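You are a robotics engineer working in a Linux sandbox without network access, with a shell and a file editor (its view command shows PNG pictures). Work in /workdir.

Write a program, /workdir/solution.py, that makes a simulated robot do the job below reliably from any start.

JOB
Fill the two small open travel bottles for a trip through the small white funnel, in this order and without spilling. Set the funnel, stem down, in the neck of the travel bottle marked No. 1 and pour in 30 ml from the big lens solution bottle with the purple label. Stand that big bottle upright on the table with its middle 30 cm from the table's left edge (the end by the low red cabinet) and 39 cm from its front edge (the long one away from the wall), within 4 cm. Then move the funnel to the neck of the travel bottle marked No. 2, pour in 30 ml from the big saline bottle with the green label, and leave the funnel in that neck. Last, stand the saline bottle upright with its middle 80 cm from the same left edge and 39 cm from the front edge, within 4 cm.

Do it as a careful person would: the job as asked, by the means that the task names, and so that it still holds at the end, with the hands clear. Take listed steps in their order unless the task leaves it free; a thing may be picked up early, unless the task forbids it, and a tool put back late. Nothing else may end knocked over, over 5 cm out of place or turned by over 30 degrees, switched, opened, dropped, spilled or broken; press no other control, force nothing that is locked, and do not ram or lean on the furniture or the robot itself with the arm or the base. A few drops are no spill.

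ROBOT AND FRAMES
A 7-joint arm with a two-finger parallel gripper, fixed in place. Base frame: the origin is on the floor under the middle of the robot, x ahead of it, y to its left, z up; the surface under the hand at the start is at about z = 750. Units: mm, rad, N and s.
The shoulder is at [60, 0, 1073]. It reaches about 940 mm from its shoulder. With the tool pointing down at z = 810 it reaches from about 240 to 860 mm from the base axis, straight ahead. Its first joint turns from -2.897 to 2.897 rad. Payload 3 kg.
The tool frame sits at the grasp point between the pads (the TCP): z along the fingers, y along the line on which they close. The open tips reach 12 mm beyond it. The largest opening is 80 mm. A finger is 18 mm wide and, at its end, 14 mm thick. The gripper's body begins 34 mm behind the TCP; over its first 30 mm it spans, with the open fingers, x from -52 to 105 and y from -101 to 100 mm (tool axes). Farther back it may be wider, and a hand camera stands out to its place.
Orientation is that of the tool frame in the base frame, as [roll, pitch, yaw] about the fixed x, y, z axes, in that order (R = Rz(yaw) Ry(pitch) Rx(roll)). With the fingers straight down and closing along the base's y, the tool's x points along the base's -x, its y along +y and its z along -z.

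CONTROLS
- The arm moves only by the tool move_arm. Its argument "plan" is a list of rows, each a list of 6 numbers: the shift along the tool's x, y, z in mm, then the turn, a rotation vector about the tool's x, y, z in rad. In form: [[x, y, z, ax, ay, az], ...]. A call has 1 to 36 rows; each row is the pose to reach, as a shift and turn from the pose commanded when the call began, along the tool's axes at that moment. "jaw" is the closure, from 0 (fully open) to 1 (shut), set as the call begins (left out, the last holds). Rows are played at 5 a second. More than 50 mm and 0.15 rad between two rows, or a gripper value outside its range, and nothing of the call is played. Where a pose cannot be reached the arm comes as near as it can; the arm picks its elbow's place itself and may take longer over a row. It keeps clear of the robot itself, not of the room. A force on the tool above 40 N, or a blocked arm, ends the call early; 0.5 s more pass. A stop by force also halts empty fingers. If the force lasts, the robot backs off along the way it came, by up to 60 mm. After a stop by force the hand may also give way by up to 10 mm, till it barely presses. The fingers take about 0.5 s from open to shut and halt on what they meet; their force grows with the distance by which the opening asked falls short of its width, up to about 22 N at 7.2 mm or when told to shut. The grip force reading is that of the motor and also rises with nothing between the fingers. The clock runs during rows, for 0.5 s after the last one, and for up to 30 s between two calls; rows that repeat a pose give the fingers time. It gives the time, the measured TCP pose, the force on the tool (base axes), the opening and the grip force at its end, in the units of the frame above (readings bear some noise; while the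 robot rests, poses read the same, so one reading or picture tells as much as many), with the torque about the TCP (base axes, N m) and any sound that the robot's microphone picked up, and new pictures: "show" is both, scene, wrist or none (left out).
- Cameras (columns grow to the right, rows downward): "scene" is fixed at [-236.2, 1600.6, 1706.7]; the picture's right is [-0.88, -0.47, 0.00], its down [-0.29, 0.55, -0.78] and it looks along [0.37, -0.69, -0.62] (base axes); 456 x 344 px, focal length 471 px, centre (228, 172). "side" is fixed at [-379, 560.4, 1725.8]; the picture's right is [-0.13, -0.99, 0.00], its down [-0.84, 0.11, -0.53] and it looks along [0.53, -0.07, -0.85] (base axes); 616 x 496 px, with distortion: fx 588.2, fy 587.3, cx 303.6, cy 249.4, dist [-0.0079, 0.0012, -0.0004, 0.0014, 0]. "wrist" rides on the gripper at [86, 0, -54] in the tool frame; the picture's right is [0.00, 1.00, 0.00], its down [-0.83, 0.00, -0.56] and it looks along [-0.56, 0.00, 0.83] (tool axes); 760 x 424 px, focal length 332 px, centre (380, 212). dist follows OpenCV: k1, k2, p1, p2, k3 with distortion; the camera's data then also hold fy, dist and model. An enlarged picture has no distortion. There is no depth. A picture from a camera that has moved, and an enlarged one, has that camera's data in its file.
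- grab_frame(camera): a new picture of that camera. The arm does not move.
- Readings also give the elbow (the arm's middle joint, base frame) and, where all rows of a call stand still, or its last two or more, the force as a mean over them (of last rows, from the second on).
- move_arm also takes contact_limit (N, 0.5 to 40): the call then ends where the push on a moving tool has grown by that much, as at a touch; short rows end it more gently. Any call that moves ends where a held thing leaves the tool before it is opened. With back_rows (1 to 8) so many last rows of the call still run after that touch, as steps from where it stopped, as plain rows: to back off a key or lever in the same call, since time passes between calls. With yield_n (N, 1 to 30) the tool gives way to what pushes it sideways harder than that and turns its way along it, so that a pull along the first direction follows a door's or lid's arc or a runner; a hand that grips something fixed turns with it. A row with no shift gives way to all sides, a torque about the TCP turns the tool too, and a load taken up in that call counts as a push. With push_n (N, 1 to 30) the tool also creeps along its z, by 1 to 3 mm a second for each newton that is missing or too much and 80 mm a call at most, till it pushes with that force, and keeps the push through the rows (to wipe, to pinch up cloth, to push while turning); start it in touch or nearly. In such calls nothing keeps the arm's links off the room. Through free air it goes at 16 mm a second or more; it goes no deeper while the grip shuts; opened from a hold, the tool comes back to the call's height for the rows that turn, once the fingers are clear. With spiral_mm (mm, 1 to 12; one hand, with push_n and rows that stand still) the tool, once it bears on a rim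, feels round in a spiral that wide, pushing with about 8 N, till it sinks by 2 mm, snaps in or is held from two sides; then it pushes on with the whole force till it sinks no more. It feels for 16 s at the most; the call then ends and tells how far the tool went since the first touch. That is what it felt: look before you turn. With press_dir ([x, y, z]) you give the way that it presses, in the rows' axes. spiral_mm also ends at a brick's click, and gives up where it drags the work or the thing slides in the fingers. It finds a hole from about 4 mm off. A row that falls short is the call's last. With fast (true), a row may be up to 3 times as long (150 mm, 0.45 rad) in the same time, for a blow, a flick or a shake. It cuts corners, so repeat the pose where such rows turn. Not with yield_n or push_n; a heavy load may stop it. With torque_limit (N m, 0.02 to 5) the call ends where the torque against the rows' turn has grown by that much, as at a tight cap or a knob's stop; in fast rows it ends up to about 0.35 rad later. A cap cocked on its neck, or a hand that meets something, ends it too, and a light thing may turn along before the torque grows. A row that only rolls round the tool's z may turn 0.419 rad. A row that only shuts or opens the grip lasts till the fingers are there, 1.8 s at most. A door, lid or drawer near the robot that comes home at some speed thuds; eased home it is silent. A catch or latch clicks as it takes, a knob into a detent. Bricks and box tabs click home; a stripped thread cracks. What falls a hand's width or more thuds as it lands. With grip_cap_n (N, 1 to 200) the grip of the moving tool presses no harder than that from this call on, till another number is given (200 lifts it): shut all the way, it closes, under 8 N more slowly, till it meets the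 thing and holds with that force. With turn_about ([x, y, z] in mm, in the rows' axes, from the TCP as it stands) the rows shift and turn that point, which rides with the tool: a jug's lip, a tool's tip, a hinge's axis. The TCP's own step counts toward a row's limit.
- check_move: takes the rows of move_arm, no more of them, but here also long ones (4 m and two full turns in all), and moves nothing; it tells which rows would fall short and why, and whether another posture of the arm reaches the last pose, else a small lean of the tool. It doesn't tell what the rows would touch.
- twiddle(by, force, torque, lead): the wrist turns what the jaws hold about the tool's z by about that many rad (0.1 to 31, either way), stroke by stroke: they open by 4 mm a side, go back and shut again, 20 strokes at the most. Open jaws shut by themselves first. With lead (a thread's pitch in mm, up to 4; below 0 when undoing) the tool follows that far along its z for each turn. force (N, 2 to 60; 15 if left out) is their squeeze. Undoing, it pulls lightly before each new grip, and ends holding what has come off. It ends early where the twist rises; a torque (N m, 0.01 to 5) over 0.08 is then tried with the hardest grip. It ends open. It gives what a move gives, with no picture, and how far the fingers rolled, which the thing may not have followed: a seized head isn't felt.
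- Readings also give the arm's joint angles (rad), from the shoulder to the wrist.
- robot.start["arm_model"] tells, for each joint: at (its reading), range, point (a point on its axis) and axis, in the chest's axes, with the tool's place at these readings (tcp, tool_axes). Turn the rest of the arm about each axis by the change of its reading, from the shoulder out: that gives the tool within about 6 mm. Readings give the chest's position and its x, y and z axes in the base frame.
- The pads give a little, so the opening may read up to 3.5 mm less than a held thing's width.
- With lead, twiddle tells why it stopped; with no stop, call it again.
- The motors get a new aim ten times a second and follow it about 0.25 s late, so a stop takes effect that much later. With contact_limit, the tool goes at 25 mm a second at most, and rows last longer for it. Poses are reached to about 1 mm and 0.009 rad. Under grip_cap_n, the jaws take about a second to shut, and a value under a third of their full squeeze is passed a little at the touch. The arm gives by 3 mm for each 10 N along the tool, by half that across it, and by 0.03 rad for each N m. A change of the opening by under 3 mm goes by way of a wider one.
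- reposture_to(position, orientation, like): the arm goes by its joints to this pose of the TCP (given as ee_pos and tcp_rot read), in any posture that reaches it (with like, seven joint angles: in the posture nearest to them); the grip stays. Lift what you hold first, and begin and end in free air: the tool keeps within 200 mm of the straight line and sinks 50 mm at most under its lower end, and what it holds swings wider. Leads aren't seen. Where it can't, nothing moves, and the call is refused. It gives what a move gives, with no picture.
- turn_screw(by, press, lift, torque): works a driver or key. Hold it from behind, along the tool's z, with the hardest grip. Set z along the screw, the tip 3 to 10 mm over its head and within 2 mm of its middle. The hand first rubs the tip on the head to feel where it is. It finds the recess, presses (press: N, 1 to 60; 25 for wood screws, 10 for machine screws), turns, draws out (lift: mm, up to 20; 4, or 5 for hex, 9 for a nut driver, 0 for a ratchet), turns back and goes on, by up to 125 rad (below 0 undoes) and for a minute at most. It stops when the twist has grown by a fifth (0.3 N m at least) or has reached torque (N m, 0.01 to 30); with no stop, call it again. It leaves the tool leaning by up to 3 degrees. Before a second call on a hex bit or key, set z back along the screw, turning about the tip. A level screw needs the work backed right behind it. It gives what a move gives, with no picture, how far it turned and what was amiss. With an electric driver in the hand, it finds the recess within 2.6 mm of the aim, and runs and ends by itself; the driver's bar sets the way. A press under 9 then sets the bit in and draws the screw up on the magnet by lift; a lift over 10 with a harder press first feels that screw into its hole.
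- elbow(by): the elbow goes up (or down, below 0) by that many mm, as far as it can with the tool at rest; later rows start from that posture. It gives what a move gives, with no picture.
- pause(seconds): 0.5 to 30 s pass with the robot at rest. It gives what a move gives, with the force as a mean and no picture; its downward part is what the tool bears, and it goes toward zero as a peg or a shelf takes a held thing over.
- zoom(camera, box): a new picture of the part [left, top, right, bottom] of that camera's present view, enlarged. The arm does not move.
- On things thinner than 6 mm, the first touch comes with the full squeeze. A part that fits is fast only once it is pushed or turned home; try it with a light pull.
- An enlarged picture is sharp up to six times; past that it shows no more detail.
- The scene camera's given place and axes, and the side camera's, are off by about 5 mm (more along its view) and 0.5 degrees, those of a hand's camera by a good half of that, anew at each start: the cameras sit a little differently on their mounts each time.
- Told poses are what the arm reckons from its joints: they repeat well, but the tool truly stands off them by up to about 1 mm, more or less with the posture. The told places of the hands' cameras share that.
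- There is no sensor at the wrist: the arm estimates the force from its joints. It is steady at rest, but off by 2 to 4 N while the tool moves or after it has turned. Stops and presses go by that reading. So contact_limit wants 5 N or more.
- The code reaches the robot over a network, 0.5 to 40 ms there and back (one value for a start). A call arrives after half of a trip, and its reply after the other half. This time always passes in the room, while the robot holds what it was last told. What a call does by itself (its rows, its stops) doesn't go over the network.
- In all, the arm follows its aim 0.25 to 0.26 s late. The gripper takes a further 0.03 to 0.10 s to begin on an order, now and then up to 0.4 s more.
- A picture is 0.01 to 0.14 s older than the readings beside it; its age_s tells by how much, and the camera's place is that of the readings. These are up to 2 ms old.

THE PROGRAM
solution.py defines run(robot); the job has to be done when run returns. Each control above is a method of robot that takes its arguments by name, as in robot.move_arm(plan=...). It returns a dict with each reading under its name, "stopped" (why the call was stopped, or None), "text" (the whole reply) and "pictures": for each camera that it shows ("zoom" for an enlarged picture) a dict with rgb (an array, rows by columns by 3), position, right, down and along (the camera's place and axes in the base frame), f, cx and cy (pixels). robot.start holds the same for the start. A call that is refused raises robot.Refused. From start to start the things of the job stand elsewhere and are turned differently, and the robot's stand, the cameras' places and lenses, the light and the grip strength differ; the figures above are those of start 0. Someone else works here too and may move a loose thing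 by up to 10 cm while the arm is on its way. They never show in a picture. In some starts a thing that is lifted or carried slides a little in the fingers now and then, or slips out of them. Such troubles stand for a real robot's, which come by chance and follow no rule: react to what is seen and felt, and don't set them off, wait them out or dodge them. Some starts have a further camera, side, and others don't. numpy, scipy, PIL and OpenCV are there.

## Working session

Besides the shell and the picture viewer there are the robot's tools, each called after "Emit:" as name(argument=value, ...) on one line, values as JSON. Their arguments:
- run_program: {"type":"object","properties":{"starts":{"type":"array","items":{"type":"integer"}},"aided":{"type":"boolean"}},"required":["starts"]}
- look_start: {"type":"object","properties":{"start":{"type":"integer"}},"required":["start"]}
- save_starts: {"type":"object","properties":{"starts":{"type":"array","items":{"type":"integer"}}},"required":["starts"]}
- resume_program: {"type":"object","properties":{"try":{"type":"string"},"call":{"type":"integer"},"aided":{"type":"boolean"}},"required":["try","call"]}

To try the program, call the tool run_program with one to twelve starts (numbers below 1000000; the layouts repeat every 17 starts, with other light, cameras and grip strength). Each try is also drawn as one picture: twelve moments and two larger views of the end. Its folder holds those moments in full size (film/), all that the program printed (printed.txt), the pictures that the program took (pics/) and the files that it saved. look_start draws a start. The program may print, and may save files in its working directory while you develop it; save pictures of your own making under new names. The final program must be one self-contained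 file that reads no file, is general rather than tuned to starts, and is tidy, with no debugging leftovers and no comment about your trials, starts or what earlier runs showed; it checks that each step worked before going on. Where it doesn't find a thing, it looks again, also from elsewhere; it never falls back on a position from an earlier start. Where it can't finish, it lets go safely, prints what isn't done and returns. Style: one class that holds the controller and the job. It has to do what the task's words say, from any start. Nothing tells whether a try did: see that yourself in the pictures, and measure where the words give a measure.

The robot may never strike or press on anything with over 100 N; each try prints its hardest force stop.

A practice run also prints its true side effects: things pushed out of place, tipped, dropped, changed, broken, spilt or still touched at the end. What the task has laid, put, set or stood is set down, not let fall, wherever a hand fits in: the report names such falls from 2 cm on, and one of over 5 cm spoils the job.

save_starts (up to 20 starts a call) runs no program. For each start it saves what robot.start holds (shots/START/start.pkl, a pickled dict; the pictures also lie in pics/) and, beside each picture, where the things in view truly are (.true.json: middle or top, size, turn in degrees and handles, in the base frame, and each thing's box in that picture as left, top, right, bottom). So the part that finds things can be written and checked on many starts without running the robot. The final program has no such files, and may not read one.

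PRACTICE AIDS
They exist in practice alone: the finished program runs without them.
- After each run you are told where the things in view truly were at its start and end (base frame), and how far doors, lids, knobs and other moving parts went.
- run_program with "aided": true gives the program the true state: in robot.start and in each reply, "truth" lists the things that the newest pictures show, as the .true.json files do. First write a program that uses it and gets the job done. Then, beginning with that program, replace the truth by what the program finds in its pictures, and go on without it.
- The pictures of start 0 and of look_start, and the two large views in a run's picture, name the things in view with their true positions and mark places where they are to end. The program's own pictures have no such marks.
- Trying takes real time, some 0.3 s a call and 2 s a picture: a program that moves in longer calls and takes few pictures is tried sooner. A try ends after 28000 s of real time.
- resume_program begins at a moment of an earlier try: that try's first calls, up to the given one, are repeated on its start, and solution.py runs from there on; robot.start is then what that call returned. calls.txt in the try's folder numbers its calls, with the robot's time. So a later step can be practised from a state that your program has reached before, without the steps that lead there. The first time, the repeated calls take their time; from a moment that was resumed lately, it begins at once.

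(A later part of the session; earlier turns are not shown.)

```bash
cd /workdir; sed -n 1,430p dev/core.py
```

```text
"""Fills two travel bottles through a funnel and stands the big bottles on their places.

Lengths are in mm, angles in rad, volumes in ml. Poses are 4 x 4 matrices in the base frame.
"""
import warnings
from itertools import combinations, product

import cv2
import numpy as np
from scipy.ndimage import gaussian_filter1d
from scipy.optimize import brentq, least_squares, minimize
from scipy.spatial.transform import Rotation

X, Y, UP = np.eye(3)


class BottleFiller:
    DOSE, DOSE_SLACK, PLACE_SLACK, ROUNDS = 30.0, 0.9, 30.0, 14
    # Big bottle, travel bottle, and the big bottle's place from the table's left and front edges.
    ORDERS = (("lens solution bottle", "travel bottle No. 1", (300, 390)),
              ("saline bottle", "travel bottle No. 2", (800, 390)))
    KINDS = {"lens solution bottle": "big", "saline bottle": "big", "travel bottle No. 1": "small",
             "travel bottle No. 2": "small", "funnel": "funnel", "cup": "cup"}
    TABLE = (1340, 760)

    # Convex parts of each kind of thing, as (height, radius) along its axis; holes have a radius below 0.
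    SHAPES = {
        "big": ([(0.3, 30.5), (3, 33.5), (113, 33.5), (119.5, 32), (125, 27.5), (130, 20), (133.3, 12.5)],
                [(133, 11.6), (153, 11.6), (157, 11)], [(140, 13.7), (141, 13.7)]),
        "small": ([(0.3, 15.9), (1.5, 16.8), (52.5, 16.8), (56, 15.7), (59.5, 12.7), (62.3, 9.3)],
                  [(62, 9.4), (79.5, 9.2)], [(64.2, 11.4), (65.2, 11.4)]),
        "funnel": ([(25, 5.9), (51.3, 25), (56, 25.3)], [(0, 5.1), (25, 5.9)]),
        "mouth": ([(0, 9.2)], [(0, -8.0)])}
    SHAPES["near funnel"] = SHAPES["funnel"] + ([(56, -24.25)],)
    # Outline points for the search: (degrees round the axis from the camera, height, radius).
    MARKS = {
        "big": [(90, z, 33.5) for z in (10, 40, 70, 100, 113)]
        + [(90, 150, 11.6), (125, 116, 33), (145, 120, 31.5), (150, 157, 11), (15, 2, 33), (50, 2, 33)],
        "small": [(90, z, 16.8) for z in (10, 25, 40, 51)]
        + [(90, 70, 9.3), (90, 78, 9.2), (130, 53, 16.6), (135, 79.5, 9.2), (165, 79.5, 9.2),
           (15, 1, 16.5), (50, 1, 16.5)],
        "funnel": [(a, 56, 25.3) for a in range(90, 180, 20)] + [(a, 51, 25) for a in range(10, 90, 20)]}
    # Upright cylinders that enclose each kind, as (radius, height).
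    BULK = {"big": ((34, 126), (15, 158)), "small": ((17, 60), (12, 80)), "funnel": ((26, 56),),
            "cup": ((21, 42),)}
    # The sticker's right end and the strokes of the digits, round and down the bottle.
    FRAME = [(-9, -4.1), (0, -4.1), (0, 4.1), (-9, 4.1)]
    DIGITS = ([(-3.8, -0.5), (-2.7, -1.2), (-3.2, 2.1)],
              [(-4.5, -0.4), (-3.7, -1.1), (-2.8, -0.8), (-2.9, 0.2), (-4.7, 2), (-3.6, 1.8), (-2.6, 1.9)])
    # Views of the table: the point looked at (along, across), heading and dip in degrees, distance.
    OVERVIEWS = ((880, 270, 20, 60, 430), (600, 270, 0, 50, 430), (560, 250, 90, 75, 450),
                 (250, 200, 150, 58, 480), (560, 270, 185, 50, 430), (620, 280, 250, 80, 400))

    # Balls that enclose the fingers, the gripper's body, the camera and the wrist, in the tool frame.
    HAND = np.array(
        [(0, side * y, z, r) for side in (-1, 1) for y, z, r in ((47, 3, 10), (52, -12, 12), (62, -26, 14))]
        + [(x, y, z, 13) for x in (-39, -8, 22) for y in np.linspace(-89, 89, 7) for z in (-47, -90)]
        + [(x, y, z, 13) for x in (60, 93) for y in (-12, 12) for z in (-50, -75)]
        + [(0, 0, z, 54) for z in (-125, -165, -207, -240)])

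    FUNNEL_HEIGHT, SMALL_HEIGHT, BIG_HEIGHT = 56.0, 79.5, 157.0
    IN_CUP, IN_NECK, RIM_DEPTH = 4.0, 57.0, 4.0
    GRIP_HEIGHT, GRIP_DEPTH, CARRY = 88.0, 5.0, 130.0
    BIG_BORE, SMALL_BORE, WALL, LIP = 32.7, 16.3, 0.8, 10.2
    # The flow in ml/s for each squared ml over the lip, and the further tilt that it needs to start.
    WEIR, CLING = 0.016, 0.021

    def __init__(self, robot):
        self.robot = robot
        model = robot.start["arm_model"]
        chest = np.array(robot.start["chest position"])
        self.zero, self.limits = np.array(model["at"]), np.array(model["range"])
        self.pivots = np.array(model["point"]) + chest
        self.axes = self.unit(np.array(model["axis"]))
        axes = Rotation.from_matrix(np.array(model["tool_axes"]).T).as_matrix()
        self.tool_at_zero = self.pose(np.array(model["tcp"]) + chest, axes)
        self.mount = np.zeros(6)
        self.table, self.edges_seen = None, False
        self.places, self.strangers, self.full = {}, [], {}
        self.filled = {small: 0.0 for _, small, _ in self.ORDERS}
        self.held = self.in_hand = self.taken_from = None
        self.setbacks, self.chance = 0, np.random.default_rng(0)
        self.note(robot.start)
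        self.lens = robot.grab_frame(camera="wrist")["pictures"]["wrist"]
        self.camera = np.linalg.inv(self.tool) @ self.camera_pose(self.lens)

    # ---------------------------------------------------------------- geometry

    @staticmethod
    def unit(v):
        return v / (np.linalg.norm(v, axis=-1, keepdims=True) + 1e-12)

    @staticmethod
    def pose(position, axes=np.eye(3)):
        position = np.asarray(position, float)
        out = np.zeros(np.broadcast_shapes(position.shape[:-1], axes.shape[:-2]) + (4, 4))
        out[..., :3, :3], out[..., :3, 3], out[..., 3, 3] = axes, position, 1
        return out

    @staticmethod
    def turn(axis, angle):
        vector = np.asarray(angle, float)[..., None] * axis
        return Rotation.from_rotvec(vector.reshape(-1, 3)).as_matrix().reshape(vector.shape + (3,))

    @staticmethod
    def turn_vector(axes):
        return Rotation.from_matrix(axes.reshape(-1, 3, 3)).as_rotvec().reshape(axes.shape[:-1])

    @staticmethod
    def apply(pose, point):
        return np.einsum("...ij,...j->...i", pose[..., :3, :3], point) + pose[..., :3, 3]

    def shifted(self, pose, by):
        return self.pose(pose[..., :3, 3] + by, pose[..., :3, :3])

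    def between(self, start, end, shares):
        """Poses on the straight way from start to end; the shares form the first axis."""
        step = np.linalg.inv(start) @ end
        shares = shares.reshape((-1,) + (1,) * (step.ndim - 2))
        return start @ self.pose(shares[..., None] * step[..., :3, 3],
                                 self.turn(self.turn_vector(step[..., :3, :3]), shares))

    def span(self, start, end):
        """The longest shift and the widest turn between poses."""
        step = np.linalg.inv(start) @ end
        return (np.linalg.norm(step[..., :3, 3], axis=-1).max(),
                np.linalg.norm(self.turn_vector(step[..., :3, :3]), axis=-1).max())

    def facing(self, heading, dip):
        """Tool axes with the fingers pointing along a heading, dip below level, camera on top."""
        return self.turn(UP, heading) @ self.turn(Y, dip) @ np.array([UP, -Y, X])

    def on_table(self, along, across):
        return self.apply(self.table, np.stack(np.broadcast_arrays(along, across, 0.0), -1))

    # ---------------------------------------------------------------- arm model

    def kinematics(self, q):
        """Tool poses, joint points and joint axes for rows of joint angles."""
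        axes, shift = np.tile(np.eye(3), (len(q), 1, 1)), np.zeros((len(q), 3))
        points, directions = [], []
        for pivot, axis, angle in zip(self.pivots, self.axes, (q - self.zero).T):
            points.append(axes @ pivot + shift)
            directions.append(axes @ axis)
            axes = axes @ self.turn(axis, angle)
            shift = points[-1] - axes @ pivot
        return self.pose(shift, axes) @ self.tool_at_zero, np.stack(points, 1), np.stack(directions, 1)

    def reach(self, q, goal, rounds, centring=0.0):
        """Joint angles that bring the tool to the goals, and what is left of the way."""
        middle, half = self.limits.mean(1), np.diff(self.limits)[:, 0] / 2
        for count in range(rounds):
            tool, points, axes = self.kinematics(q)
            error = np.c_[(goal[..., :3, 3] - tool[:, :3, 3]) / 300,
                          self.turn_vector(goal[..., :3, :3] @ tool[:, :3, :3].swapaxes(1, 2))]
            effect = np.concatenate([np.cross(axes, tool[:, None, :3, 3] - points) / 300, axes], 2)
            inverse = effect @ np.linalg.inv(effect.swapaxes(1, 2) @ effect + 1e-3 * np.eye(6))
            drift = -centring * (count < 0.7 * rounds) * ((q - middle) / half) ** 3
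            step = drift + np.einsum("nij,nj->ni", inverse, error - np.einsum("nij,ni->nj", effect, drift))
            step /= np.maximum(1, np.abs(step).max(1, keepdims=True) / 0.4)
            q = np.clip(q + step, *self.limits.T)
        return q, np.abs(error).max(1)

    def postures(self, goals):
        """Postures that reach the goals, and for each the index of its goal."""
        seeds = np.array([(-swivel, 0.2, swivel, 2, wrist, 1.4, roll) for swivel, wrist, roll in
                          product((-0.5, 0, 0.5), (-1.8, 0, 1.8), (-2.1, 0.5))])
        index = np.repeat(np.arange(len(goals)), len(seeds))
        offset = goals[index, :2, 3] - self.pivots[1, :2]
        q = np.tile(seeds, (len(goals), 1))
        q[:, 0] += np.arctan2(offset[:, 1], offset[:, 0])
        q, error = self.reach(q, goals[index], 30, centring=0.15)
        good = np.flatnonzero((error < 0.005) & (np.abs(q[:, 2]) < 1.3))
        good = good[np.unique(np.c_[index, np.round(q / 0.4)][good], axis=0, return_index=True)[1]]
        return q[good], index[good]

    def balls(self, q, load):
        """Centres and radii of balls that enclose the arm, the hand and the load."""
        tool, points, axes = self.kinematics(q)
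        rigid = self.HAND if load is None else np.r_[self.HAND, load]
        elbow, wrist, wrist_axis = points[:, 3], points[:, 5], axes[:, 5]
        links = [elbow + share * (wrist - elbow) for share in (0.3, 0.6, 0.8, 1)]
        links += [wrist + 55 * wrist_axis, wrist - 55 * wrist_axis]
        centres = np.concatenate([np.stack(links, 1), self.apply(tool[:, None], rigid[:, :3])], 1)
        return centres, np.r_[85, 85, 75, 62, 62, 62, rigid[:, 3]]

    def load_balls(self, name, in_hand):
        if name is None:
            return None
        if name == "funnel":
            balls = np.array([(0, 0, 6, 7), (0, 0, 22, 9), (0, 0, 46, 27)], float)
        else:
            balls = np.array([(0, 0, z, 34) for z in (34, 70, 105)] + [(0, 0, 146, 15)]
                             + [(24 * np.cos(a), 24 * np.sin(a), 10, 11) for a in np.arange(8) * np.pi / 4])
        return np.c_[self.apply(in_hand, balls[:, :3]), balls[:, 3]]

    def clearance(self, q, load=None, ignore=()):
        """The least distance from the arm and its load to the room."""
        centres, radii = self.balls(q, load)
        local = self.apply(np.linalg.inv(self.table), centres)
        floor = local[..., 2] - radii - 12
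        back_strip = np.maximum(550 - local[..., 1], local[..., 2] - 250) - radii
        wall = self.TABLE[1] - local[..., 1] - radii
        own = len(radii) - (0 if load is None else len(load))
        gaps = [floor[:, :own].min(1), back_strip.min(1), wall.min(1)]
        things = [(place, self.KINDS[name]) for name, place in self.places.items() if name not in ignore]
        cylinders = [(place, *size) for place, kind in things + self.strangers for size in self.BULK[kind]]
        for place, radius, height in cylinders + [(self.pivots[1], 110, 80)]:
            aside = np.hypot(centres[..., 0] - place[0], centres[..., 1] - place[1]) - radius
            above = centres[..., 2] - place[2] - height
            gaps.append((np.hypot(np.maximum(aside, 0), np.maximum(above, 0)) - radii).min(1))
        return np.min(gaps, 0)

    def strain(self, q):
        """A cost that grows near the ends of the joints' ranges."""
        margin = np.minimum(q - self.limits[:, 0], self.limits[:, 1] - q)
        return (np.maximum(0, 1 - margin / 0.6) ** 2).sum(1) + 100 * (margin.min(1) < 0.04)

    def rehearse(self, q, keys, load=None, ignore=()):
        """Follows straight ways through the key poses in the model; gives end postures and costs."""
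        worst = np.zeros(len(q))
        for start, end in zip(keys, keys[1:]):
            length, angle = self.span(start, end)
            steps = int(max(length / 35, angle / 0.15)) + 1
            for goal in self.between(start, end, np.arange(1, steps + 1) / steps):
                before = q
                q, error = self.reach(q, goal, 3)
                gap = self.clearance(q, load, ignore)
                cost = (self.strain(q) + 3 * np.maximum(0, 1 - gap / 35) ** 2 + 100 * (gap < 3)
                        + 100 * (error > 0.03) + 10 * np.maximum(0, np.abs(q - before).max(1) - 0.25))
                worst = np.maximum(worst, cost)
        return q, worst

    def best(self, cost, count, what):
        """The cheapest choices that work; after repeated setbacks, chance brings in other ones."""
        order = np.argsort(cost + 0.8 * (self.setbacks > 1) * self.chance.random(len(cost)))[:count]
        order = order[cost[order] < 100]
        if not len(order):
            raise RuntimeError(f"there is no free way to {what}")
        return order

    # ---------------------------------------------------------------- motion

    def note(self, reply):
        self.reply = reply
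        self.tool = self.pose(reply["ee_pos"], Rotation.from_euler("xyz", reply["tcp_rot"]).as_matrix())
        self.q = np.array(reply["joint angles"])

    def check(self, reply):
        self.note(reply)
        if reply["stopped"]:
            raise RuntimeError(f"the arm was stopped: {reply['stopped']}")

    def play(self, poses, **options):
        steps = np.linalg.inv(self.tool) @ np.array(poses)
        rows = np.c_[steps[:, :3, 3], self.turn_vector(steps[:, :3, :3])]
        reply = self.robot.move_arm(plan=rows.tolist(), **options)
        (self.note if "contact_limit" in options else self.check)(reply)

    def move(self, *goals, speed=160, spin=0.5, **options):
        """Goes straight to each goal in turn, easing in and out."""
        for goal in goals:
            length, angle = self.span(self.tool, goal)
            rows = min(35, int(7.5 * max(length / speed, angle / spin)) + 2)
            shares = np.r_[np.arange(1, rows + 1) / rows, 1]
            self.play(self.between(self.tool, goal, shares ** 2 * (3 - 2 * shares)), **options)
            if not self.reply["stopped"] and self.span(self.tool, goal)[0] > 15:
                raise RuntimeError("the arm fell short of a pose")

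    def nudge(self, *shifts, **options):
        """Shifts the commanded pose by each vector in turn, resting at the end."""
        way = np.cumsum(np.repeat(shifts, 4, 0) / 4, 0)
        self.play(self.shifted(self.tool, np.r_[way, way[-1:]]), **options)

    def grip(self, gap, force=200):
        self.play([self.tool] * 5, jaw=1 - gap / 80, grip_cap_n=force)

    def release(self, place):
        """Lets go by degrees, so that the thing stays at its place and does not go along with a finger."""
        self.grip(0, force=4)
        self.places[self.held], self.held = place, None
        self.grip(self.reply["finger_gap"] + 4)
        self.grip(80)

    def lowest(self, q):
        centres, radii = self.balls(q, self.load_balls(self.held, self.in_hand))
        return (centres[..., 2] - radii).min(1) - self.table[2, 3]

    def travel(self, goal, posture):
        """Goes to a pose in a posture: straight if that works, else by the joints above all things."""
        load = self.load_balls(self.held, self.in_hand)
        end, cost = self.rehearse(self.q[None], [self.tool, goal], load)
        if cost[0] < 2 and np.abs(end - posture).max() < 0.7:
            return self.move(goal, speed=240, spin=0.7)
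        for height in np.arange(0, 301, 50) + self.BIG_HEIGHT + 60:
            ends = np.array([self.q, posture])
            lifts = np.maximum(0, height - self.lowest(ends))[:, None] * UP
            tops = self.shifted(np.array([self.tool, goal]), lifts)
            ends, error = self.reach(ends, tops, 12)
            if error.max() < 0.01 and self.clearance(np.linspace(*ends, 24), load).min() > 50:
                break
        else:
            raise RuntimeError("there is no free way for the arm")
        if lifts[0].any():
            self.move(tops[0])
        self.reposture(ends[1])
        self.move(goal)

    def reposture(self, posture, splits=3):
        """Goes to a posture by the joints, in halves where the robot finds the way too long."""
        goal, middle = self.kinematics(np.array([posture, (self.q + posture) / 2]))[0]
        bow = middle[:3, 3] - (goal + self.tool)[:3, 3] / 2
        if splits == 0 or (np.linalg.norm(bow) < 120 and bow[2] > -30):
            with warnings.catch_warnings(action="ignore"):
                angles = Rotation.from_matrix(goal[:3, :3]).as_euler("xyz")
            try:
                return self.check(self.robot.reposture_to(
                    position=goal[:3, 3].tolist(), orientation=angles.tolist(), like=posture.tolist()))
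            except self.robot.Refused:
                if splits == 0:
                    raise RuntimeError("the arm cannot change its posture") from None
        self.reposture((self.q + posture) / 2, splits - 1)
        self.reposture(posture, splits - 1)

    # ---------------------------------------------------------------- cameras

    @staticmethod
    def project(view, points):
        offset = np.asarray(points, float) - view["position"]
        depth = offset @ view["along"]
        depth = np.where(depth > 1, depth, np.nan)
        return np.stack([view["cx"] + view["f"] * (offset @ view["right"]) / depth,
                         view["cy"] + view["f"] * (offset @ view["down"]) / depth], -1)

    @staticmethod
    def cast(view, pixels, height):
        rays = ((pixels[..., :1] - view["cx"]) * view["right"]
                + (pixels[..., 1:] - view["cy"]) * view["down"]) / view["f"] + view["along"]
        return view["position"] + rays * (height - view["position"][2]) / rays[..., 2:]

    @staticmethod
    def lookup(image, pixels):
        """The image's values at rows of pixels; NaN outside it."""
        grid = np.atleast_3d(np.nan_to_num(pixels - 0.5, nan=-9).astype(np.float32))
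        grid = grid.reshape(-1, pixels.shape[-2], 2)
        values = cv2.remap(image, grid, None, cv2.INTER_LINEAR, borderValue=(np.nan,) * 4)
        return values.reshape(pixels.shape[:-1] + image.shape[2:])

    @staticmethod
    def remount(view, mount):
        """The view with its camera shifted and turned from the place that the robot told."""
        told = view["told"]
        right, down, along = (told[:3, :3] @ Rotation.from_rotvec(mount[3:6]).as_matrix()).T
        return dict(view, position=told[:3, 3] + told[:3, :3] @ mount[:3], right=right, down=down, along=along)

    @staticmethod
    def develop(picture):
        """Adds a smoothed picture, its blue share (clear and white things on wood) and a wood mask."""
        smooth = cv2.GaussianBlur(picture["rgb"].astype(np.float32), (0, 0), 0.6) + 1
        red, green, blue = smooth.transpose(2, 0, 1)
        wood = (green > 0.35 * red) & (green < 0.78 * red) & (blue < 0.62 * green) & (red > 45)
        return dict(picture, smooth=smooth, blue=1.3 * blue / np.median(red), wood=wood.astype(np.float32))

    def camera_pose(self, view):
        axes = Rotation.from_matrix(np.c_[view["right"], view["down"], view["along"]])
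        return self.pose(view["position"], axes.as_matrix())

    def take_in(self, picture):
        """Develops a wrist picture, whose camera tells the tool's pose more finely than the readings do."""
        told = self.camera_pose(picture)
        self.tool = told @ np.linalg.inv(self.camera)
        return self.remount(dict(self.develop(picture), told=told), self.mount)

    def snap(self):
        return self.take_in(self.robot.grab_frame(camera="wrist")["pictures"]["wrist"])

    def wrist_view(self):
        """Where the wrist camera is now, without a new picture."""
        return self.remount(dict(self.lens, told=self.tool @ self.camera), self.mount)

    def in_view(self, point):
        pixel = self.project(self.wrist_view(), point)
        return ((pixel > 10) & (pixel + 10 < self.lens["rgb"].shape[1::-1])).all()

    def close_up(self, point, radius):
        """An enlarged wrist picture of what lies within radius of a point."""
        if not self.in_view(point):
            raise RuntimeError("a thing is out of the camera's view")
        view = self.wrist_view()
        centre, half = self.project(view, point), radius * view["f"] / ((point - view["position"]) @ view["along"])
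        box = np.r_[np.maximum(centre - half, 0), np.minimum(centre + half, view["rgb"].shape[1::-1])]
        return self.take_in(self.robot.zoom(camera="wrist", box=box.astype(int).tolist())["pictures"]["zoom"])

    def aim(self, point, heading, dip, distance):
        """Points the wrist camera at a point from above; False if the arm cannot stand there."""
        view = self.wrist_view()
        camera = self.apply(np.linalg.inv(self.tool), view["position"])
        squint = np.arccos(view["along"] @ self.tool[:3, 2])
        axes = self.facing(heading + np.pi, np.pi - dip - squint)
        goal = self.pose(point - distance * self.facing(heading, dip)[:, 2] - axes @ camera, axes)
        q, _ = self.postures(goal[None])
        if not len(q):
            return False
        gap = self.clearance(q, self.load_balls(self.held, self.in_hand))
        cost = self.strain(q) + 100 * (gap < 20) + 0.1 * np.abs(q - self.q).sum(1) + np.abs(q[:, 4]) * 0.3
        if cost.min() >= 100:
            return False
        self.travel(goal, q[cost.argmin()])
        return True

    def heading(self, degrees):
        """A heading given from the table's length, in the base frame."""
        return np.radians(degrees) + np.arctan2(self.table[1, 0], self.table[0, 0])

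    # ---------------------------------------------------------------- the table

    def wood_share(self, views, points):
        """From +1 where all views show wood to -1 where none does; 0 where none sees the point."""
        votes = np.array([self.lookup(view["wood"], self.project(view, points)) for view in views])
        return np.nansum(2 * votes - 1, 0) / np.maximum(1, np.isfinite(votes).sum(0))

    def find_table(self, views, height=750.0, cell=10):
        """Lays the table's rectangle over the wood in the pictures, its front toward the robot."""
        ticks = np.arange(-2000, 2000, cell, dtype=float)
        share = self.wood_share(views, np.stack(np.broadcast_arrays(ticks, ticks[:, None], height), -1))
        length, width = (size // cell for size in self.TABLE)
        found = []
        for angle in np.radians(np.arange(360)):
            frame = self.pose(height * UP, self.turn(UP, angle)) @ self.pose(-1500 * X)
            warp = np.c_[frame[:2, :2], (frame[:2, 3] - ticks[0]) / cell]
```

```bash
cd /workdir; sed -n 430,860p dev/core.py
```

```text
            warp = np.c_[frame[:2, :2], (frame[:2, 3] - ticks[0]) / cell]
            total = cv2.integral(cv2.warpAffine(share.astype(np.float32), warp, (3000 // cell, 1500 // cell),
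                                                flags=cv2.WARP_INVERSE_MAP | cv2.INTER_LINEAR))
            inside = (total[width:, length:] - total[:-width, length:]
                      - total[width:, :-length] + total[:-width, :-length])
            row, column = np.unravel_index(inside.argmax(), inside.shape)
            found.append((inside.max(), frame @ self.pose(((column - 0.5) * cell, (row - 0.5) * cell, 0))))
        self.table = max(found, key=lambda entry: entry[0])[1]

    def fit_edges(self, views):
        """Moves the table's frame onto its front and left edges; tells whether both were seen."""
        offsets = np.arange(-150, 150, 1.5)
        along, across = np.arange(60, 1280, 20.0), np.arange(60, 560, 15.0)
        edges = []
        for ticks, points in ((along, self.on_table(along[:, None], offsets)),
                              (across, self.on_table(offsets, across[:, None]))):
            share = self.wood_share(views, points)
            index = np.clip(np.cumsum(share, 1).argmin(1), 10, len(offsets) - 11)
            rows = np.arange(len(ticks))
            sharp = (share[rows, index - 8] < -0.5) & (share[rows, index + 8] > 0.5)
            edges.append((ticks[sharp], offsets[index[sharp]] + 0.75))
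        (along, front), (across, left) = edges
        if min(len(front), len(left)) < 6:
            return False
        du, dv, angle = least_squares(
            lambda x: np.r_[x[1] + x[2] * along - front, x[0] - x[2] * across - left],
            (np.median(left), np.median(front), 0), loss="soft_l1", x_scale=(1, 1, 0.002)).x
        self.table = self.table @ self.pose((du, dv, 0), self.turn(UP, angle))
        return True

    def grain_matches(self, views, height, reach, cell=1.5, half=20):
        """Pixel pairs at which two views show the same patch of wood grain, with their weights."""
        grid = self.on_table(np.arange(0, self.TABLE[0], cell), np.arange(0, self.TABLE[1], cell)[:, None])
        grid[..., 2] = height
        maps = []
        for view in views:
            pixels, smooth = self.project(view, grid), view["smooth"]
            bare = cv2.erode(view["wood"] * (smooth[..., 2] < 0.33 * smooth[..., 0]), np.ones((5, 5)))
            near = np.linalg.norm(grid - view["position"], axis=2) < 750
            seen = ((self.lookup(bare, pixels) > 0.99) & near).astype(np.float32)
            tone = np.log(view["rgb"][..., :2].astype(np.float32).sum(2) + 8)
            tone = np.nan_to_num(self.lookup(tone, pixels), nan=5)
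            mean = cv2.GaussianBlur(tone * seen, (0, 0), 5) / (cv2.GaussianBlur(seen, (0, 0), 5) + 1e-6)
            whole = cv2.erode(seen, np.ones((2 * half + 1,) * 2), borderValue=0) > 0
            maps.append(((cv2.GaussianBlur(tone, (0, 0), 0.9) - mean) * seen, whole, pixels))
        matches, wide, plane = [], half + reach, self.table[:3, :2].T
        for a, b in combinations(range(len(views)), 2):
            both, rows = (maps[a][1] & maps[b][1])[wide:-wide:30, wide:-wide:30], []
            for j, i in np.argwhere(both) * 30 + wide:
                score = cv2.matchTemplate(maps[b][0][j - wide:j + wide + 1, i - wide:i + wide + 1],
                                          maps[a][0][j - half:j + half + 1, i - half:i + half + 1],
                                          cv2.TM_CCOEFF_NORMED)
                row, column = np.unravel_index(score.argmax(), score.shape)
                if score.max() < 0.6 or min(row, column) == 0 or max(row, column) == 2 * reach:
                    continue
                peak = score[row - 1:row + 2, column - 1:column + 2]
                twist = (peak[0, 0] + peak[2, 2] - peak[0, 2] - peak[2, 0]) / 4
                bend = -np.array([[peak[1] @ (1, -2, 1), twist], [twist, peak[:, 1] @ (1, -2, 1)]])
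                if np.linalg.eigvalsh(bend)[0] < 1e-3:
                    continue
                slope = np.array([peak[1, 2] - peak[1, 0], peak[2, 1] - peak[0, 1]]) / 2
                shift = (np.array([column, row]) - reach + np.linalg.solve(bend, slope)) * cell
                rows.append((maps[a][2][j, i], self.project(views[b], grid[j, i] + shift @ plane),
                             np.linalg.cholesky(bend / np.trace(bend)).T @ plane))
            if rows:
                matches.append((a, b, *map(np.array, zip(*rows))))
        return matches

    def calibrate(self, views):
        """Finds how the wrist camera sits on its mount, and the table's height, from the wood grain."""
        def misfit(x):
            cameras, height = [self.remount(view, x) for view in views], self.table[2, 3] + x[6]
            gaps = [np.einsum("nij,nj->ni", weights, self.cast(cameras[a], first, height)
                              - self.cast(cameras[b], second, height)).ravel()
                    for a, b, first, second, weights in matches]
            return np.concatenate(gaps + [0.3 * x / (8, 8, 8, 0.02, 0.02, 0.02, 2)])

        x = np.zeros(7)
        for reach in (9, 3):
            matches = self.grain_matches([self.remount(view, x) for view in views],
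                                         self.table[2, 3] + x[6], reach)
            x = least_squares(misfit, x, loss="soft_l1", f_scale=0.3, x_scale=[1] * 3 + [0.003] * 3 + [1]).x
        self.mount = x[:6]
        self.table[2, 3] += x[6]
        return [self.remount(view, x) for view in views]

    def overview(self, veer):
        """Pictures of the table from several sides, with the fingers and the funnel in them blanked."""
        views, balls = [], self.HAND[:6].copy()
        balls[:, 1] -= np.sign(balls[:, 1]) * (80 - self.reply["finger_gap"]) / 2
        if self.held:
            balls = np.r_[balls, self.load_balls(self.held, self.in_hand)]
        for along, across, heading, dip, distance in self.OVERVIEWS:
            if self.aim(self.on_table(along, across), self.heading(heading + veer), np.radians(dip), distance):
                view, centres = self.snap(), self.apply(self.tool, balls[:, :3])
                radii = 1.3 * balls[:, 3] * view["f"] / ((centres - view["position"]) @ view["along"])
                for pixel, radius in zip(self.project(view, centres).astype(int).tolist(), radii):
                    cv2.circle(view["blue"], pixel, int(radius), np.nan, -1)
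                views.append(view)
        return views

    # ---------------------------------------------------------------- finding things

    def presence(self, views, kind, points):
        """How well the views show the outline of an upright thing standing at each point."""
        total, count = 0, 2 * len(self.MARKS[kind])
        for view in views:
            toward = self.unit((view["position"] - points) * (1, 1, 0))
            aside = np.cross(UP, toward)
            for (degrees, height, radius), side in product(self.MARKS[kind], (1, -1)):
                out = np.cos(np.radians(degrees)) * toward + side * np.sin(np.radians(degrees)) * aside
                inner, outer = (self.lookup(view["blue"], self.project(view, points + height * UP + r * out))
                                for r in (radius - 3, radius + 3))
                step = np.tanh((inner - outer) / (0.5 if kind == "funnel" else 0.15))
                total, count = total + np.nan_to_num(step), count + np.isfinite(step)
        return total / count

    def search(self, views, kind, points, count, avoid=()):
        """Up to count places among a grid of points at which things of a kind stand."""
        score, found = self.presence(views, kind, points), []
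        for place, radius in avoid:
            score[np.linalg.norm((points - place)[..., :2], axis=-1) < radius] = 0
        while len(found) < count and score.max() > 0.3:
            place = points.reshape(-1, 3)[score.argmax()]
            score[np.linalg.norm(points - place, axis=-1) < 1.8 * self.BULK[kind][0][0]] = 0
            found.append(self.fit(views, kind, self.pose(place), 5)[0][:3, 3])
        return found

    def outline(self, view, kind, pose):
        """Points of a thing's outline, 1 mm apart, and their outward normals in the picture.

        The fingers squeeze the funnel oval along its y, most at the rim.
        """
        held = kind == "near funnel" and self.held == "funnel"
        squeeze = held * (0.02 + 0.0007 * self.reply["grasp_force"]) / self.FUNNEL_HEIGHT
        angles = np.linspace(0, 2 * np.pi, 72, endpoint=False)
        ring = np.c_[np.cos(angles), np.sin(angles), 0 * angles]
        hulls, points, normals = [], [], []
        for part in self.SHAPES[kind]:
            corners = self.apply(pose, np.concatenate([z * UP + r * ring * (1, 1 - squeeze * z, 0) for z, r in part]))
            corners += np.maximum(0, 5 - (corners - view["position"]) @ view["along"])[:, None] * view["along"]
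            pixels = self.project(view, corners).astype(np.float32)
            hull = cv2.convexHull(pixels, returnPoints=False)[:, 0]
            hulls.append((corners[hull], pixels[hull], np.sign(part[0][1])))
        for corners, pixels, solid in hulls:
            sides, flat = np.roll(corners, -1, 0) - corners, np.roll(pixels, -1, 0) - pixels
            lengths = np.linalg.norm(flat, axis=1) * ((corners - view["position"]) @ view["along"]) / view["f"]
            run = np.r_[0, np.cumsum(lengths)]
            ticks = np.arange(0, run[-1])
            side = np.searchsorted(run, ticks, "right") - 1
            samples = corners[side] + sides[side] * ((ticks - run[side]) / lengths[side])[:, None]
            spots = self.project(view, samples)
            out = self.unit(np.c_[flat[side, 1], -flat[side, 0]])
            out *= solid * np.sign(((spots - pixels.mean(0)) * out).sum(1))[:, None]
            others = [other for _, other, _ in hulls if other is not pixels and solid > 0]
            free = [all(cv2.pointPolygonTest(other, spot, False) < 0 for other in others) for spot in spots.tolist()]
            points.append(samples[free])
            normals.append(out[free])
        return np.concatenate(points), np.concatenate(normals)

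    def edge_strength(self, view, kind, points, normals, offsets, blur):
        """How sharply the blue falls at each offset outward from each outline point.

        Before a pale wall, a big bottle may be the darker of the two.
        """
        scale = view["f"] / ((points - view["position"]) @ view["along"])
        pixels = self.project(view, points)[:, None] + offsets[:, None] * (normals * scale[:, None])[:, None]
        blue, width = self.lookup(view["blue"], pixels), max(3, 7 / np.median(scale), 7 * blur)
        fall = -10 * width * gaussian_filter1d(blue, width, axis=1, order=1)
        if kind == "big":
            fall = np.where(np.roll(blue, -12, 1) > 0.7, 1.5 * np.abs(fall), fall)
        return np.tanh(np.maximum(fall, 0)), scale

    def fit(self, views, kind, pose, reach, shifts=(X, Y), tilts=(), pivot=0.0):
        """Shifts and tilts a thing onto its outline in the views; gives its pose and the fit's quality."""
        def strength(x):
            position = np.clip((x @ effect.T - offsets[0]) / 0.1, 0, len(offsets) - 1.001)
            index, rows = position.astype(int), np.arange(len(effect))
            share = position - index
            return (edges[rows, index] * (1 - share) + edges[rows, index + 1] * share).mean(-1)

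        for stage, extent in enumerate((reach, 2.0, 1.0)):
            offsets = np.arange(-1.5 * extent - 2, 1.5 * extent + 2, 0.1)
            centre, effect, edges = self.apply(pose, pivot * UP), [], []
            for view in views:
                points, normals = self.outline(view, kind, pose)
                values, scale = self.edge_strength(view, kind, points, normals, offsets, extent / 10)
                seen = np.isfinite(values[:, len(offsets) // 2])
                motions = list(shifts) + [np.cross(tilt, points - centre) / 50 for tilt in tilts]
                moved = [self.project(view, points + 0.1 * m) - self.project(view, points) for m in motions]
                effect.append(((np.array(moved) * normals).sum(2) * 10 / scale).T[seen])
                edges.append(np.nan_to_num(values[seen]))
            effect, edges = np.concatenate(effect), np.concatenate(edges)
            if len(effect) < 30:
                return pose, 0.0
            x = np.zeros(effect.shape[1])
            if stage == 0:
                trials = np.zeros((31 * 31, len(x)))
                trials[:, :2] = list(product(np.linspace(-extent, extent, 31), repeat=2))
                x = trials[strength(trials).argmax()]
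            simplex = np.vstack([x, x + 0.2 * extent * np.eye(len(x))])
            x = minimize(lambda x: -strength(x), x, method="Nelder-Mead",
                         options=dict(initial_simplex=simplex, xatol=0.01, fatol=1e-5)).x
            axes = self.turn(x[len(shifts):] @ np.reshape(tilts, (-1, 3)), 1 / 50) @ pose[:3, :3]
            pose = self.pose(centre + x[:len(shifts)] @ np.array(shifts) - pivot * axes[:, 2], axes)
        return pose, strength(x)

    def purple_over_green(self, view, place):
        """Above 0 where a big bottle shows a purple label, below where a green one, else 0."""
        toward = view["position"] - place
        angles, heights = np.arctan2(toward[1], toward[0]) + np.linspace(-1.2, 1.2, 40), np.arange(20, 64, 2)
        red, green, blue = self.lookup(view["smooth"], self.project(view, self.wall(place, 33, angles, heights))).T
        purple, green = (red > 1.3 * green) & (blue > 0.95 * green), green > 1.1 * np.maximum(red, blue)
        return (purple.mean() - green.mean()) * (max(purple.mean(), green.mean()) > 0.05)

    @staticmethod
    def wall(place, radius, angles, heights):
        """Points on an upright cylinder, a row for each height."""
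        around = radius * np.c_[np.cos(angles), np.sin(angles), 0 * angles]
        return place + around + heights[:, None, None] * UP

    @staticmethod
    def sketch(line, width, box, blur):
        """A dark stroke within a box, at 8 pixels to the mm."""
        image = np.zeros((int((box[3] - box[1]) * 32), int((box[2] - box[0]) * 32)), np.uint8)
        cv2.polylines(image, [np.int32((np.array(line) - box[:2]) * 32)], False, 255, int(width * 32))
        image = cv2.resize(image.astype(np.float32), None, fx=0.25, fy=0.25, interpolation=cv2.INTER_AREA)
        return -cv2.GaussianBlur(image, (0, 0), blur)

    def one_over_two(self, view, place):
        """Above 0 where a travel bottle's sticker reads 1, below where it reads 2, else 0."""
        place = self.fit([view], "small", self.pose(place), 3)[0][:3, 3]
        toward = view["position"] - place
        angles = np.arctan2(toward[1], toward[0]) + np.arange(-26, 24, 0.125) / 16.9
        wall = self.wall(place, 16.9, angles, np.arange(44, 14, -0.125))
        flat = np.nan_to_num(self.lookup(view["smooth"], self.project(view, wall)))
        flat = cv2.GaussianBlur(flat[..., 1] + flat[..., 2], (0, 0), 1)
        frame, found = self.sketch(self.FRAME, 1.25, (-8, -5.75, 1.75, 5.75), 2.2), []
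        for shear in (-0.12, 0, 0.12):
            image = cv2.warpAffine(flat, np.array([[1, 0, 0], [shear, 1.0, -200 * shear]]), flat.shape[::-1],
                                   borderMode=cv2.BORDER_REPLICATE)
            _, score, _, (column, row) = cv2.minMaxLoc(cv2.matchTemplate(image, frame, cv2.TM_CCOEFF_NORMED))
            found.append((score, image[row + 22:row + 74, column + 14:column + 56]))
        score, window = max(found, key=lambda entry: entry[0])
        one, two = (max(cv2.matchTemplate(window, self.sketch(digit, 0.6, (-5.5, -2, -1.75, 2.75), blur),
                                          cv2.TM_CCOEFF_NORMED).max() for blur in (1.8, 3))
                    for digit in self.DIGITS)
        return one - two + 0.08 if score > 0.72 and max(one, two) > 0.78 else 0.0

    def tell_apart(self, kind, places, views):
        """Puts two like bottles in order: by one that has stayed put, else by reading them from round about."""
        names = [name for name in self.KINDS if self.KINDS[name] == kind]
        for order in (places, places[::-1]):
            if any(np.linalg.norm(self.places.get(name, np.inf) - place) < 15 for name, place in zip(names, order)):
                return dict(zip(names, order))
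        judge = self.purple_over_green if kind == "big" else self.one_over_two
        evidence = sum(judge(view, places[0]) - judge(view, places[1]) for view in views)
        for count, degrees in enumerate((90, 170, 10, 240, 310, 130, 50, 205, 340, 275, 190, 110)):
            if abs(evidence) > 0.4:
                break
            target = places[(count + self.setbacks) % 2] + 40 * UP
            if self.aim(target, self.heading(degrees + 15 * self.setbacks), np.radians(50), 300):
                for sign, place in zip((1, -1), places):
                    if np.linalg.norm(place - self.tool[:3, 3]) < 420 and self.in_view(place + 40 * UP):
                        evidence += sign * judge(self.close_up(place + 40 * UP, 48), place)
        if abs(evidence) < 0.15:
            raise RuntimeError(f"{' and '.join(names)} could not be told apart")
        return dict(zip(names, places[::1 if evidence > 0 else -1]))

    def find_things(self, views):
        """Finds all bottles and the funnel in the views; tells whether none is missing."""
        grid = self.on_table(np.arange(100, 1130, 4), np.arange(20, 515, 4)[:, None])
        big, small, others = self.search(views, "big", grid, 2), [], {}
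        avoid = [(place, 48) for place in big]
        if self.held is None:
            seats = np.array([grid + height * UP for height in (self.IN_CUP, self.IN_NECK)])
            for funnel in self.search(views, "funnel", seats, 1, avoid):
                others["funnel"], stand = funnel, np.r_[funnel[:2], self.table[2, 3]]
                avoid.append((stand, 35))
                if funnel[2] - stand[2] > self.IN_NECK / 2:
                    small.append(self.fit(views, "small", self.pose(stand), 3)[0][:3, 3])
                else:
                    others["cup"] = stand
        small += self.search(views, "small", grid, 2 - len(small), avoid)
        if len(big + small) < 4 or not (others or self.held):
            return False
        self.places.update(others)
        self.strangers = [(place, "big") for place in big] + [(place, "small") for place in small]
        self.places.update(self.tell_apart("big", big, views))
        self.places.update(self.tell_apart("small", small, []))
        self.strangers = []
        return True

    def survey(self):
        """Finds the table and the things on it, from more and more sides till nothing is missing."""
        fixed, views = [self.develop(picture) for picture in self.robot.start["pictures"].values()], []
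        for veer in (0, 35, -35):
            if not self.edges_seen:
                self.find_table(fixed + views)
            views += self.overview(veer + (0, 18, -18)[self.setbacks % 3])
            if not self.edges_seen:
                self.fit_edges(views)
                views = self.calibrate(views)
                self.edges_seen = self.fit_edges(views)
            if self.edges_seen and self.find_things(views):
                return
        raise RuntimeError("not all things were found standing on the table")

    def confirm(self, name, view, slack=4.5):
        """Measures a standing bottle, which has to be where it was."""
        pose, quality = self.fit([view], self.KINDS[name], self.pose(self.places[name]), slack + 2)
        if quality < 0.3 or np.linalg.norm(pose[:3, 3] - self.places[name]) > slack:
            raise RuntimeError(f"the {name} is not where it was")
        self.places[name] = pose[:3, 3]

    def see_held(self, *earlier):
        """Measures what the fingers hold, which may have slid or swung; gives the picture."""
        big, fits = self.held != "funnel", []
        kind, pivot, least_gap = ("big", 110, 60) if big else ("near funnel", 50, 40)
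        view = self.snap() if big else self.close_up(self.apply(self.carried(), 33 * UP), 48)
        views = [self.remount(dict(other, told=self.camera), self.mount) for other in (view, *earlier)]
        guesses = [(0, 0, 2)] + [(swing, 0, 9) for swing in (0, 0.1, -0.1, 0.2, -0.2)] + big * [(0, 18, 9), (0, 36, 9)]
        for swing, slide, reach in guesses:
            grip = self.pose(np.zeros(3), self.turn(Y, swing)) @ self.in_hand @ self.pose(-slide * UP)
            grip, quality = self.fit(views, kind, grip, reach, (X, UP, Y), (Y, np.cross(Y, grip[:3, 2])), pivot)
            length, angle = self.span(grip, self.in_hand)
            fits.append((quality - 0.04 * min(1, max(length / 4, angle / 0.05)), grip))
        quality, grip = max(fits, key=lambda entry: entry[0])
        if quality < 0.4 or self.reply["finger_gap"] < least_gap:
            raise RuntimeError(f"the {self.held} is not seen in the fingers")
        self.in_hand = grip
        return view

    def carried(self):
        """The pose of what the fingers hold."""
        return self.tool @ self.in_hand

    # ---------------------------------------------------------------- the funnel

    def from_above(self, point, count=24):
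        """Poses of the tool pointing down at a point, turned in all ways."""
        return self.pose(point, self.facing(np.arange(count) * 2 * np.pi / count, np.pi / 2))

    def rim(self):
        return self.places["funnel"] + self.FUNNEL_HEIGHT * UP

    def see_funnel(self, slack=6):
        """Measures the funnel's rim from close by; it has to be upright and where it was."""
        view = self.close_up(self.rim() - 10 * UP, 50)
        pose, quality = self.fit([view], "near funnel", self.pose(self.places["funnel"]), slack + 2,
                                 (X, Y, UP), (X, Y), self.FUNNEL_HEIGHT)
        shift = self.apply(pose, self.FUNNEL_HEIGHT * UP) - self.rim()
        if quality < 0.55 or np.linalg.norm(shift) > slack:
            raise RuntimeError("the funnel is not where it should be")
        self.places["funnel"] = self.places["funnel"] + shift

    def follow_funnel(self, view):
        """Seeks the funnel round its place and moves it there with its bottle; gives how far that is."""
        ticks = np.arange(-135, 136, 3)
        grid = self.places["funnel"] + np.stack(np.broadcast_arrays(ticks, ticks[:, None], 0), -1)
        found = self.search([view], "funnel", grid, 1)
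        pose, quality = self.fit([view], "funnel", self.pose(found[0]), 2) if found else (None, 0)
        if quality < 0.5:
            raise RuntimeError("the funnel is not to be seen in the bottle's neck")
        shift = pose[:3, 3] - self.places["funnel"]
        for name in self.under_funnel():
            self.places[name] = self.places[name] + shift
        return np.linalg.norm(shift)

    def take_funnel(self):
        grasps, stands = self.from_above(self.rim() - self.RIM_DEPTH * UP), self.under_funnel()
        hovers = self.shifted(grasps, 50 * UP)
        q, index = self.postures(hovers)
        _, cost = self.rehearse(q, [hovers[index], grasps[index]], ignore=stands)
        cost += 0.1 * np.abs(q - self.q).sum(1) + 0.3 * np.abs(q[:, 4])
        choice = self.best(cost, 1, "take the funnel")[0]
        self.travel(hovers[index[choice]], q[choice])
        for height in (22, 0):
            self.see_funnel()
            grasp = self.pose(self.rim() - self.RIM_DEPTH * UP, grasps[index[choice], :3, :3])
            self.move(self.shifted(grasp, height * UP), speed=60)
        self.grip(0, force=6)
        if not 44 < self.reply["finger_gap"] < 54:
            raise RuntimeError("the fingers missed the funnel")
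        self.grip(0)
        self.held, self.taken_from = "funnel", self.places.pop("funnel")
        self.in_hand = np.linalg.inv(self.tool) @ self.pose(self.taken_from, grasp[:3, :3] * (1, -1, -1))
        for stand in stands:
            if self.KINDS[stand] == "small":
                self.free_stem(stand)
        self.move(self.shifted(grasp, 60 * UP), speed=50)
        self.see_held()

    def free_stem(self, bottle):
        """Draws the stem a little way out of a neck, and rocks it loose if the bottle comes along."""
        seat, place = self.tool, self.places[bottle]
        for _ in range(5):
            self.move(self.shifted(seat, 9 * UP), speed=10)
            view = self.close_up(place + 40 * UP, 45)
            pose, _ = self.fit([view], "small", self.pose(place + 4 * UP), 7, (UP, seat[:3, 1]))
            if pose[2, 3] - place[2] < 4:
                return
            low = self.shifted(seat, 3 * UP)
            self.play([low] * 2 + [self.shifted(low, self.turn(UP, a)[:, 0] * 2) for a in np.arange(28) * 1.2] + [low])
        raise RuntimeError(f"the funnel sticks in {bottle}")

    def under_funnel(self):
        """The funnel and what it stands in."""
        funnel = self.places.get("funnel", np.inf)
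        return [name for name, place in self.places.items() if np.linalg.norm((place - funnel)[:2]) < 15]

    def carry_funnel(self, stand):
        """Brings the funnel over a stand, turned so that the camera sees bare table behind the stem."""
        load, place = self.load_balls(self.held, self.in_hand), self.places[stand]
        seats = self.from_above(place + (self.seat_height(stand) + self.FUNNEL_HEIGHT) * UP)
        hovers = self.shifted(seats, 48 * UP)
        behind = place - 65 * seats[:, :3, 0]
        clutter = sum(np.maximum(0, 1 - np.linalg.norm(behind - other, axis=1) / 90)
                      for name, other in self.places.items() if name != stand)
        ways = []
        for height in (170, 240):
            up = self.pose(np.r_[self.tool[:2, 3], self.table[2, 3] + height], self.tool[:3, :3])
            over = self.shifted(hovers, (up[2, 3] - hovers[0, 2, 3]) * UP)
            q, cost = self.rehearse(np.tile(self.q, (len(seats), 1)), [up, over, hovers], load, [stand])
            cost += self.rehearse(q, [hovers, seats], None, [stand])[1]
            cost += 0.1 * np.abs(q - self.q).sum(1) + height / 100 + 4 * clutter
            ways += zip(cost, [up] * len(cost), over, hovers)
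        way = ways[self.best(np.array([way[0] for way in ways]), 1, "carry the funnel")[0]]
        self.move(*way[1:], speed=110)

    def seat_height(self, stand):
```

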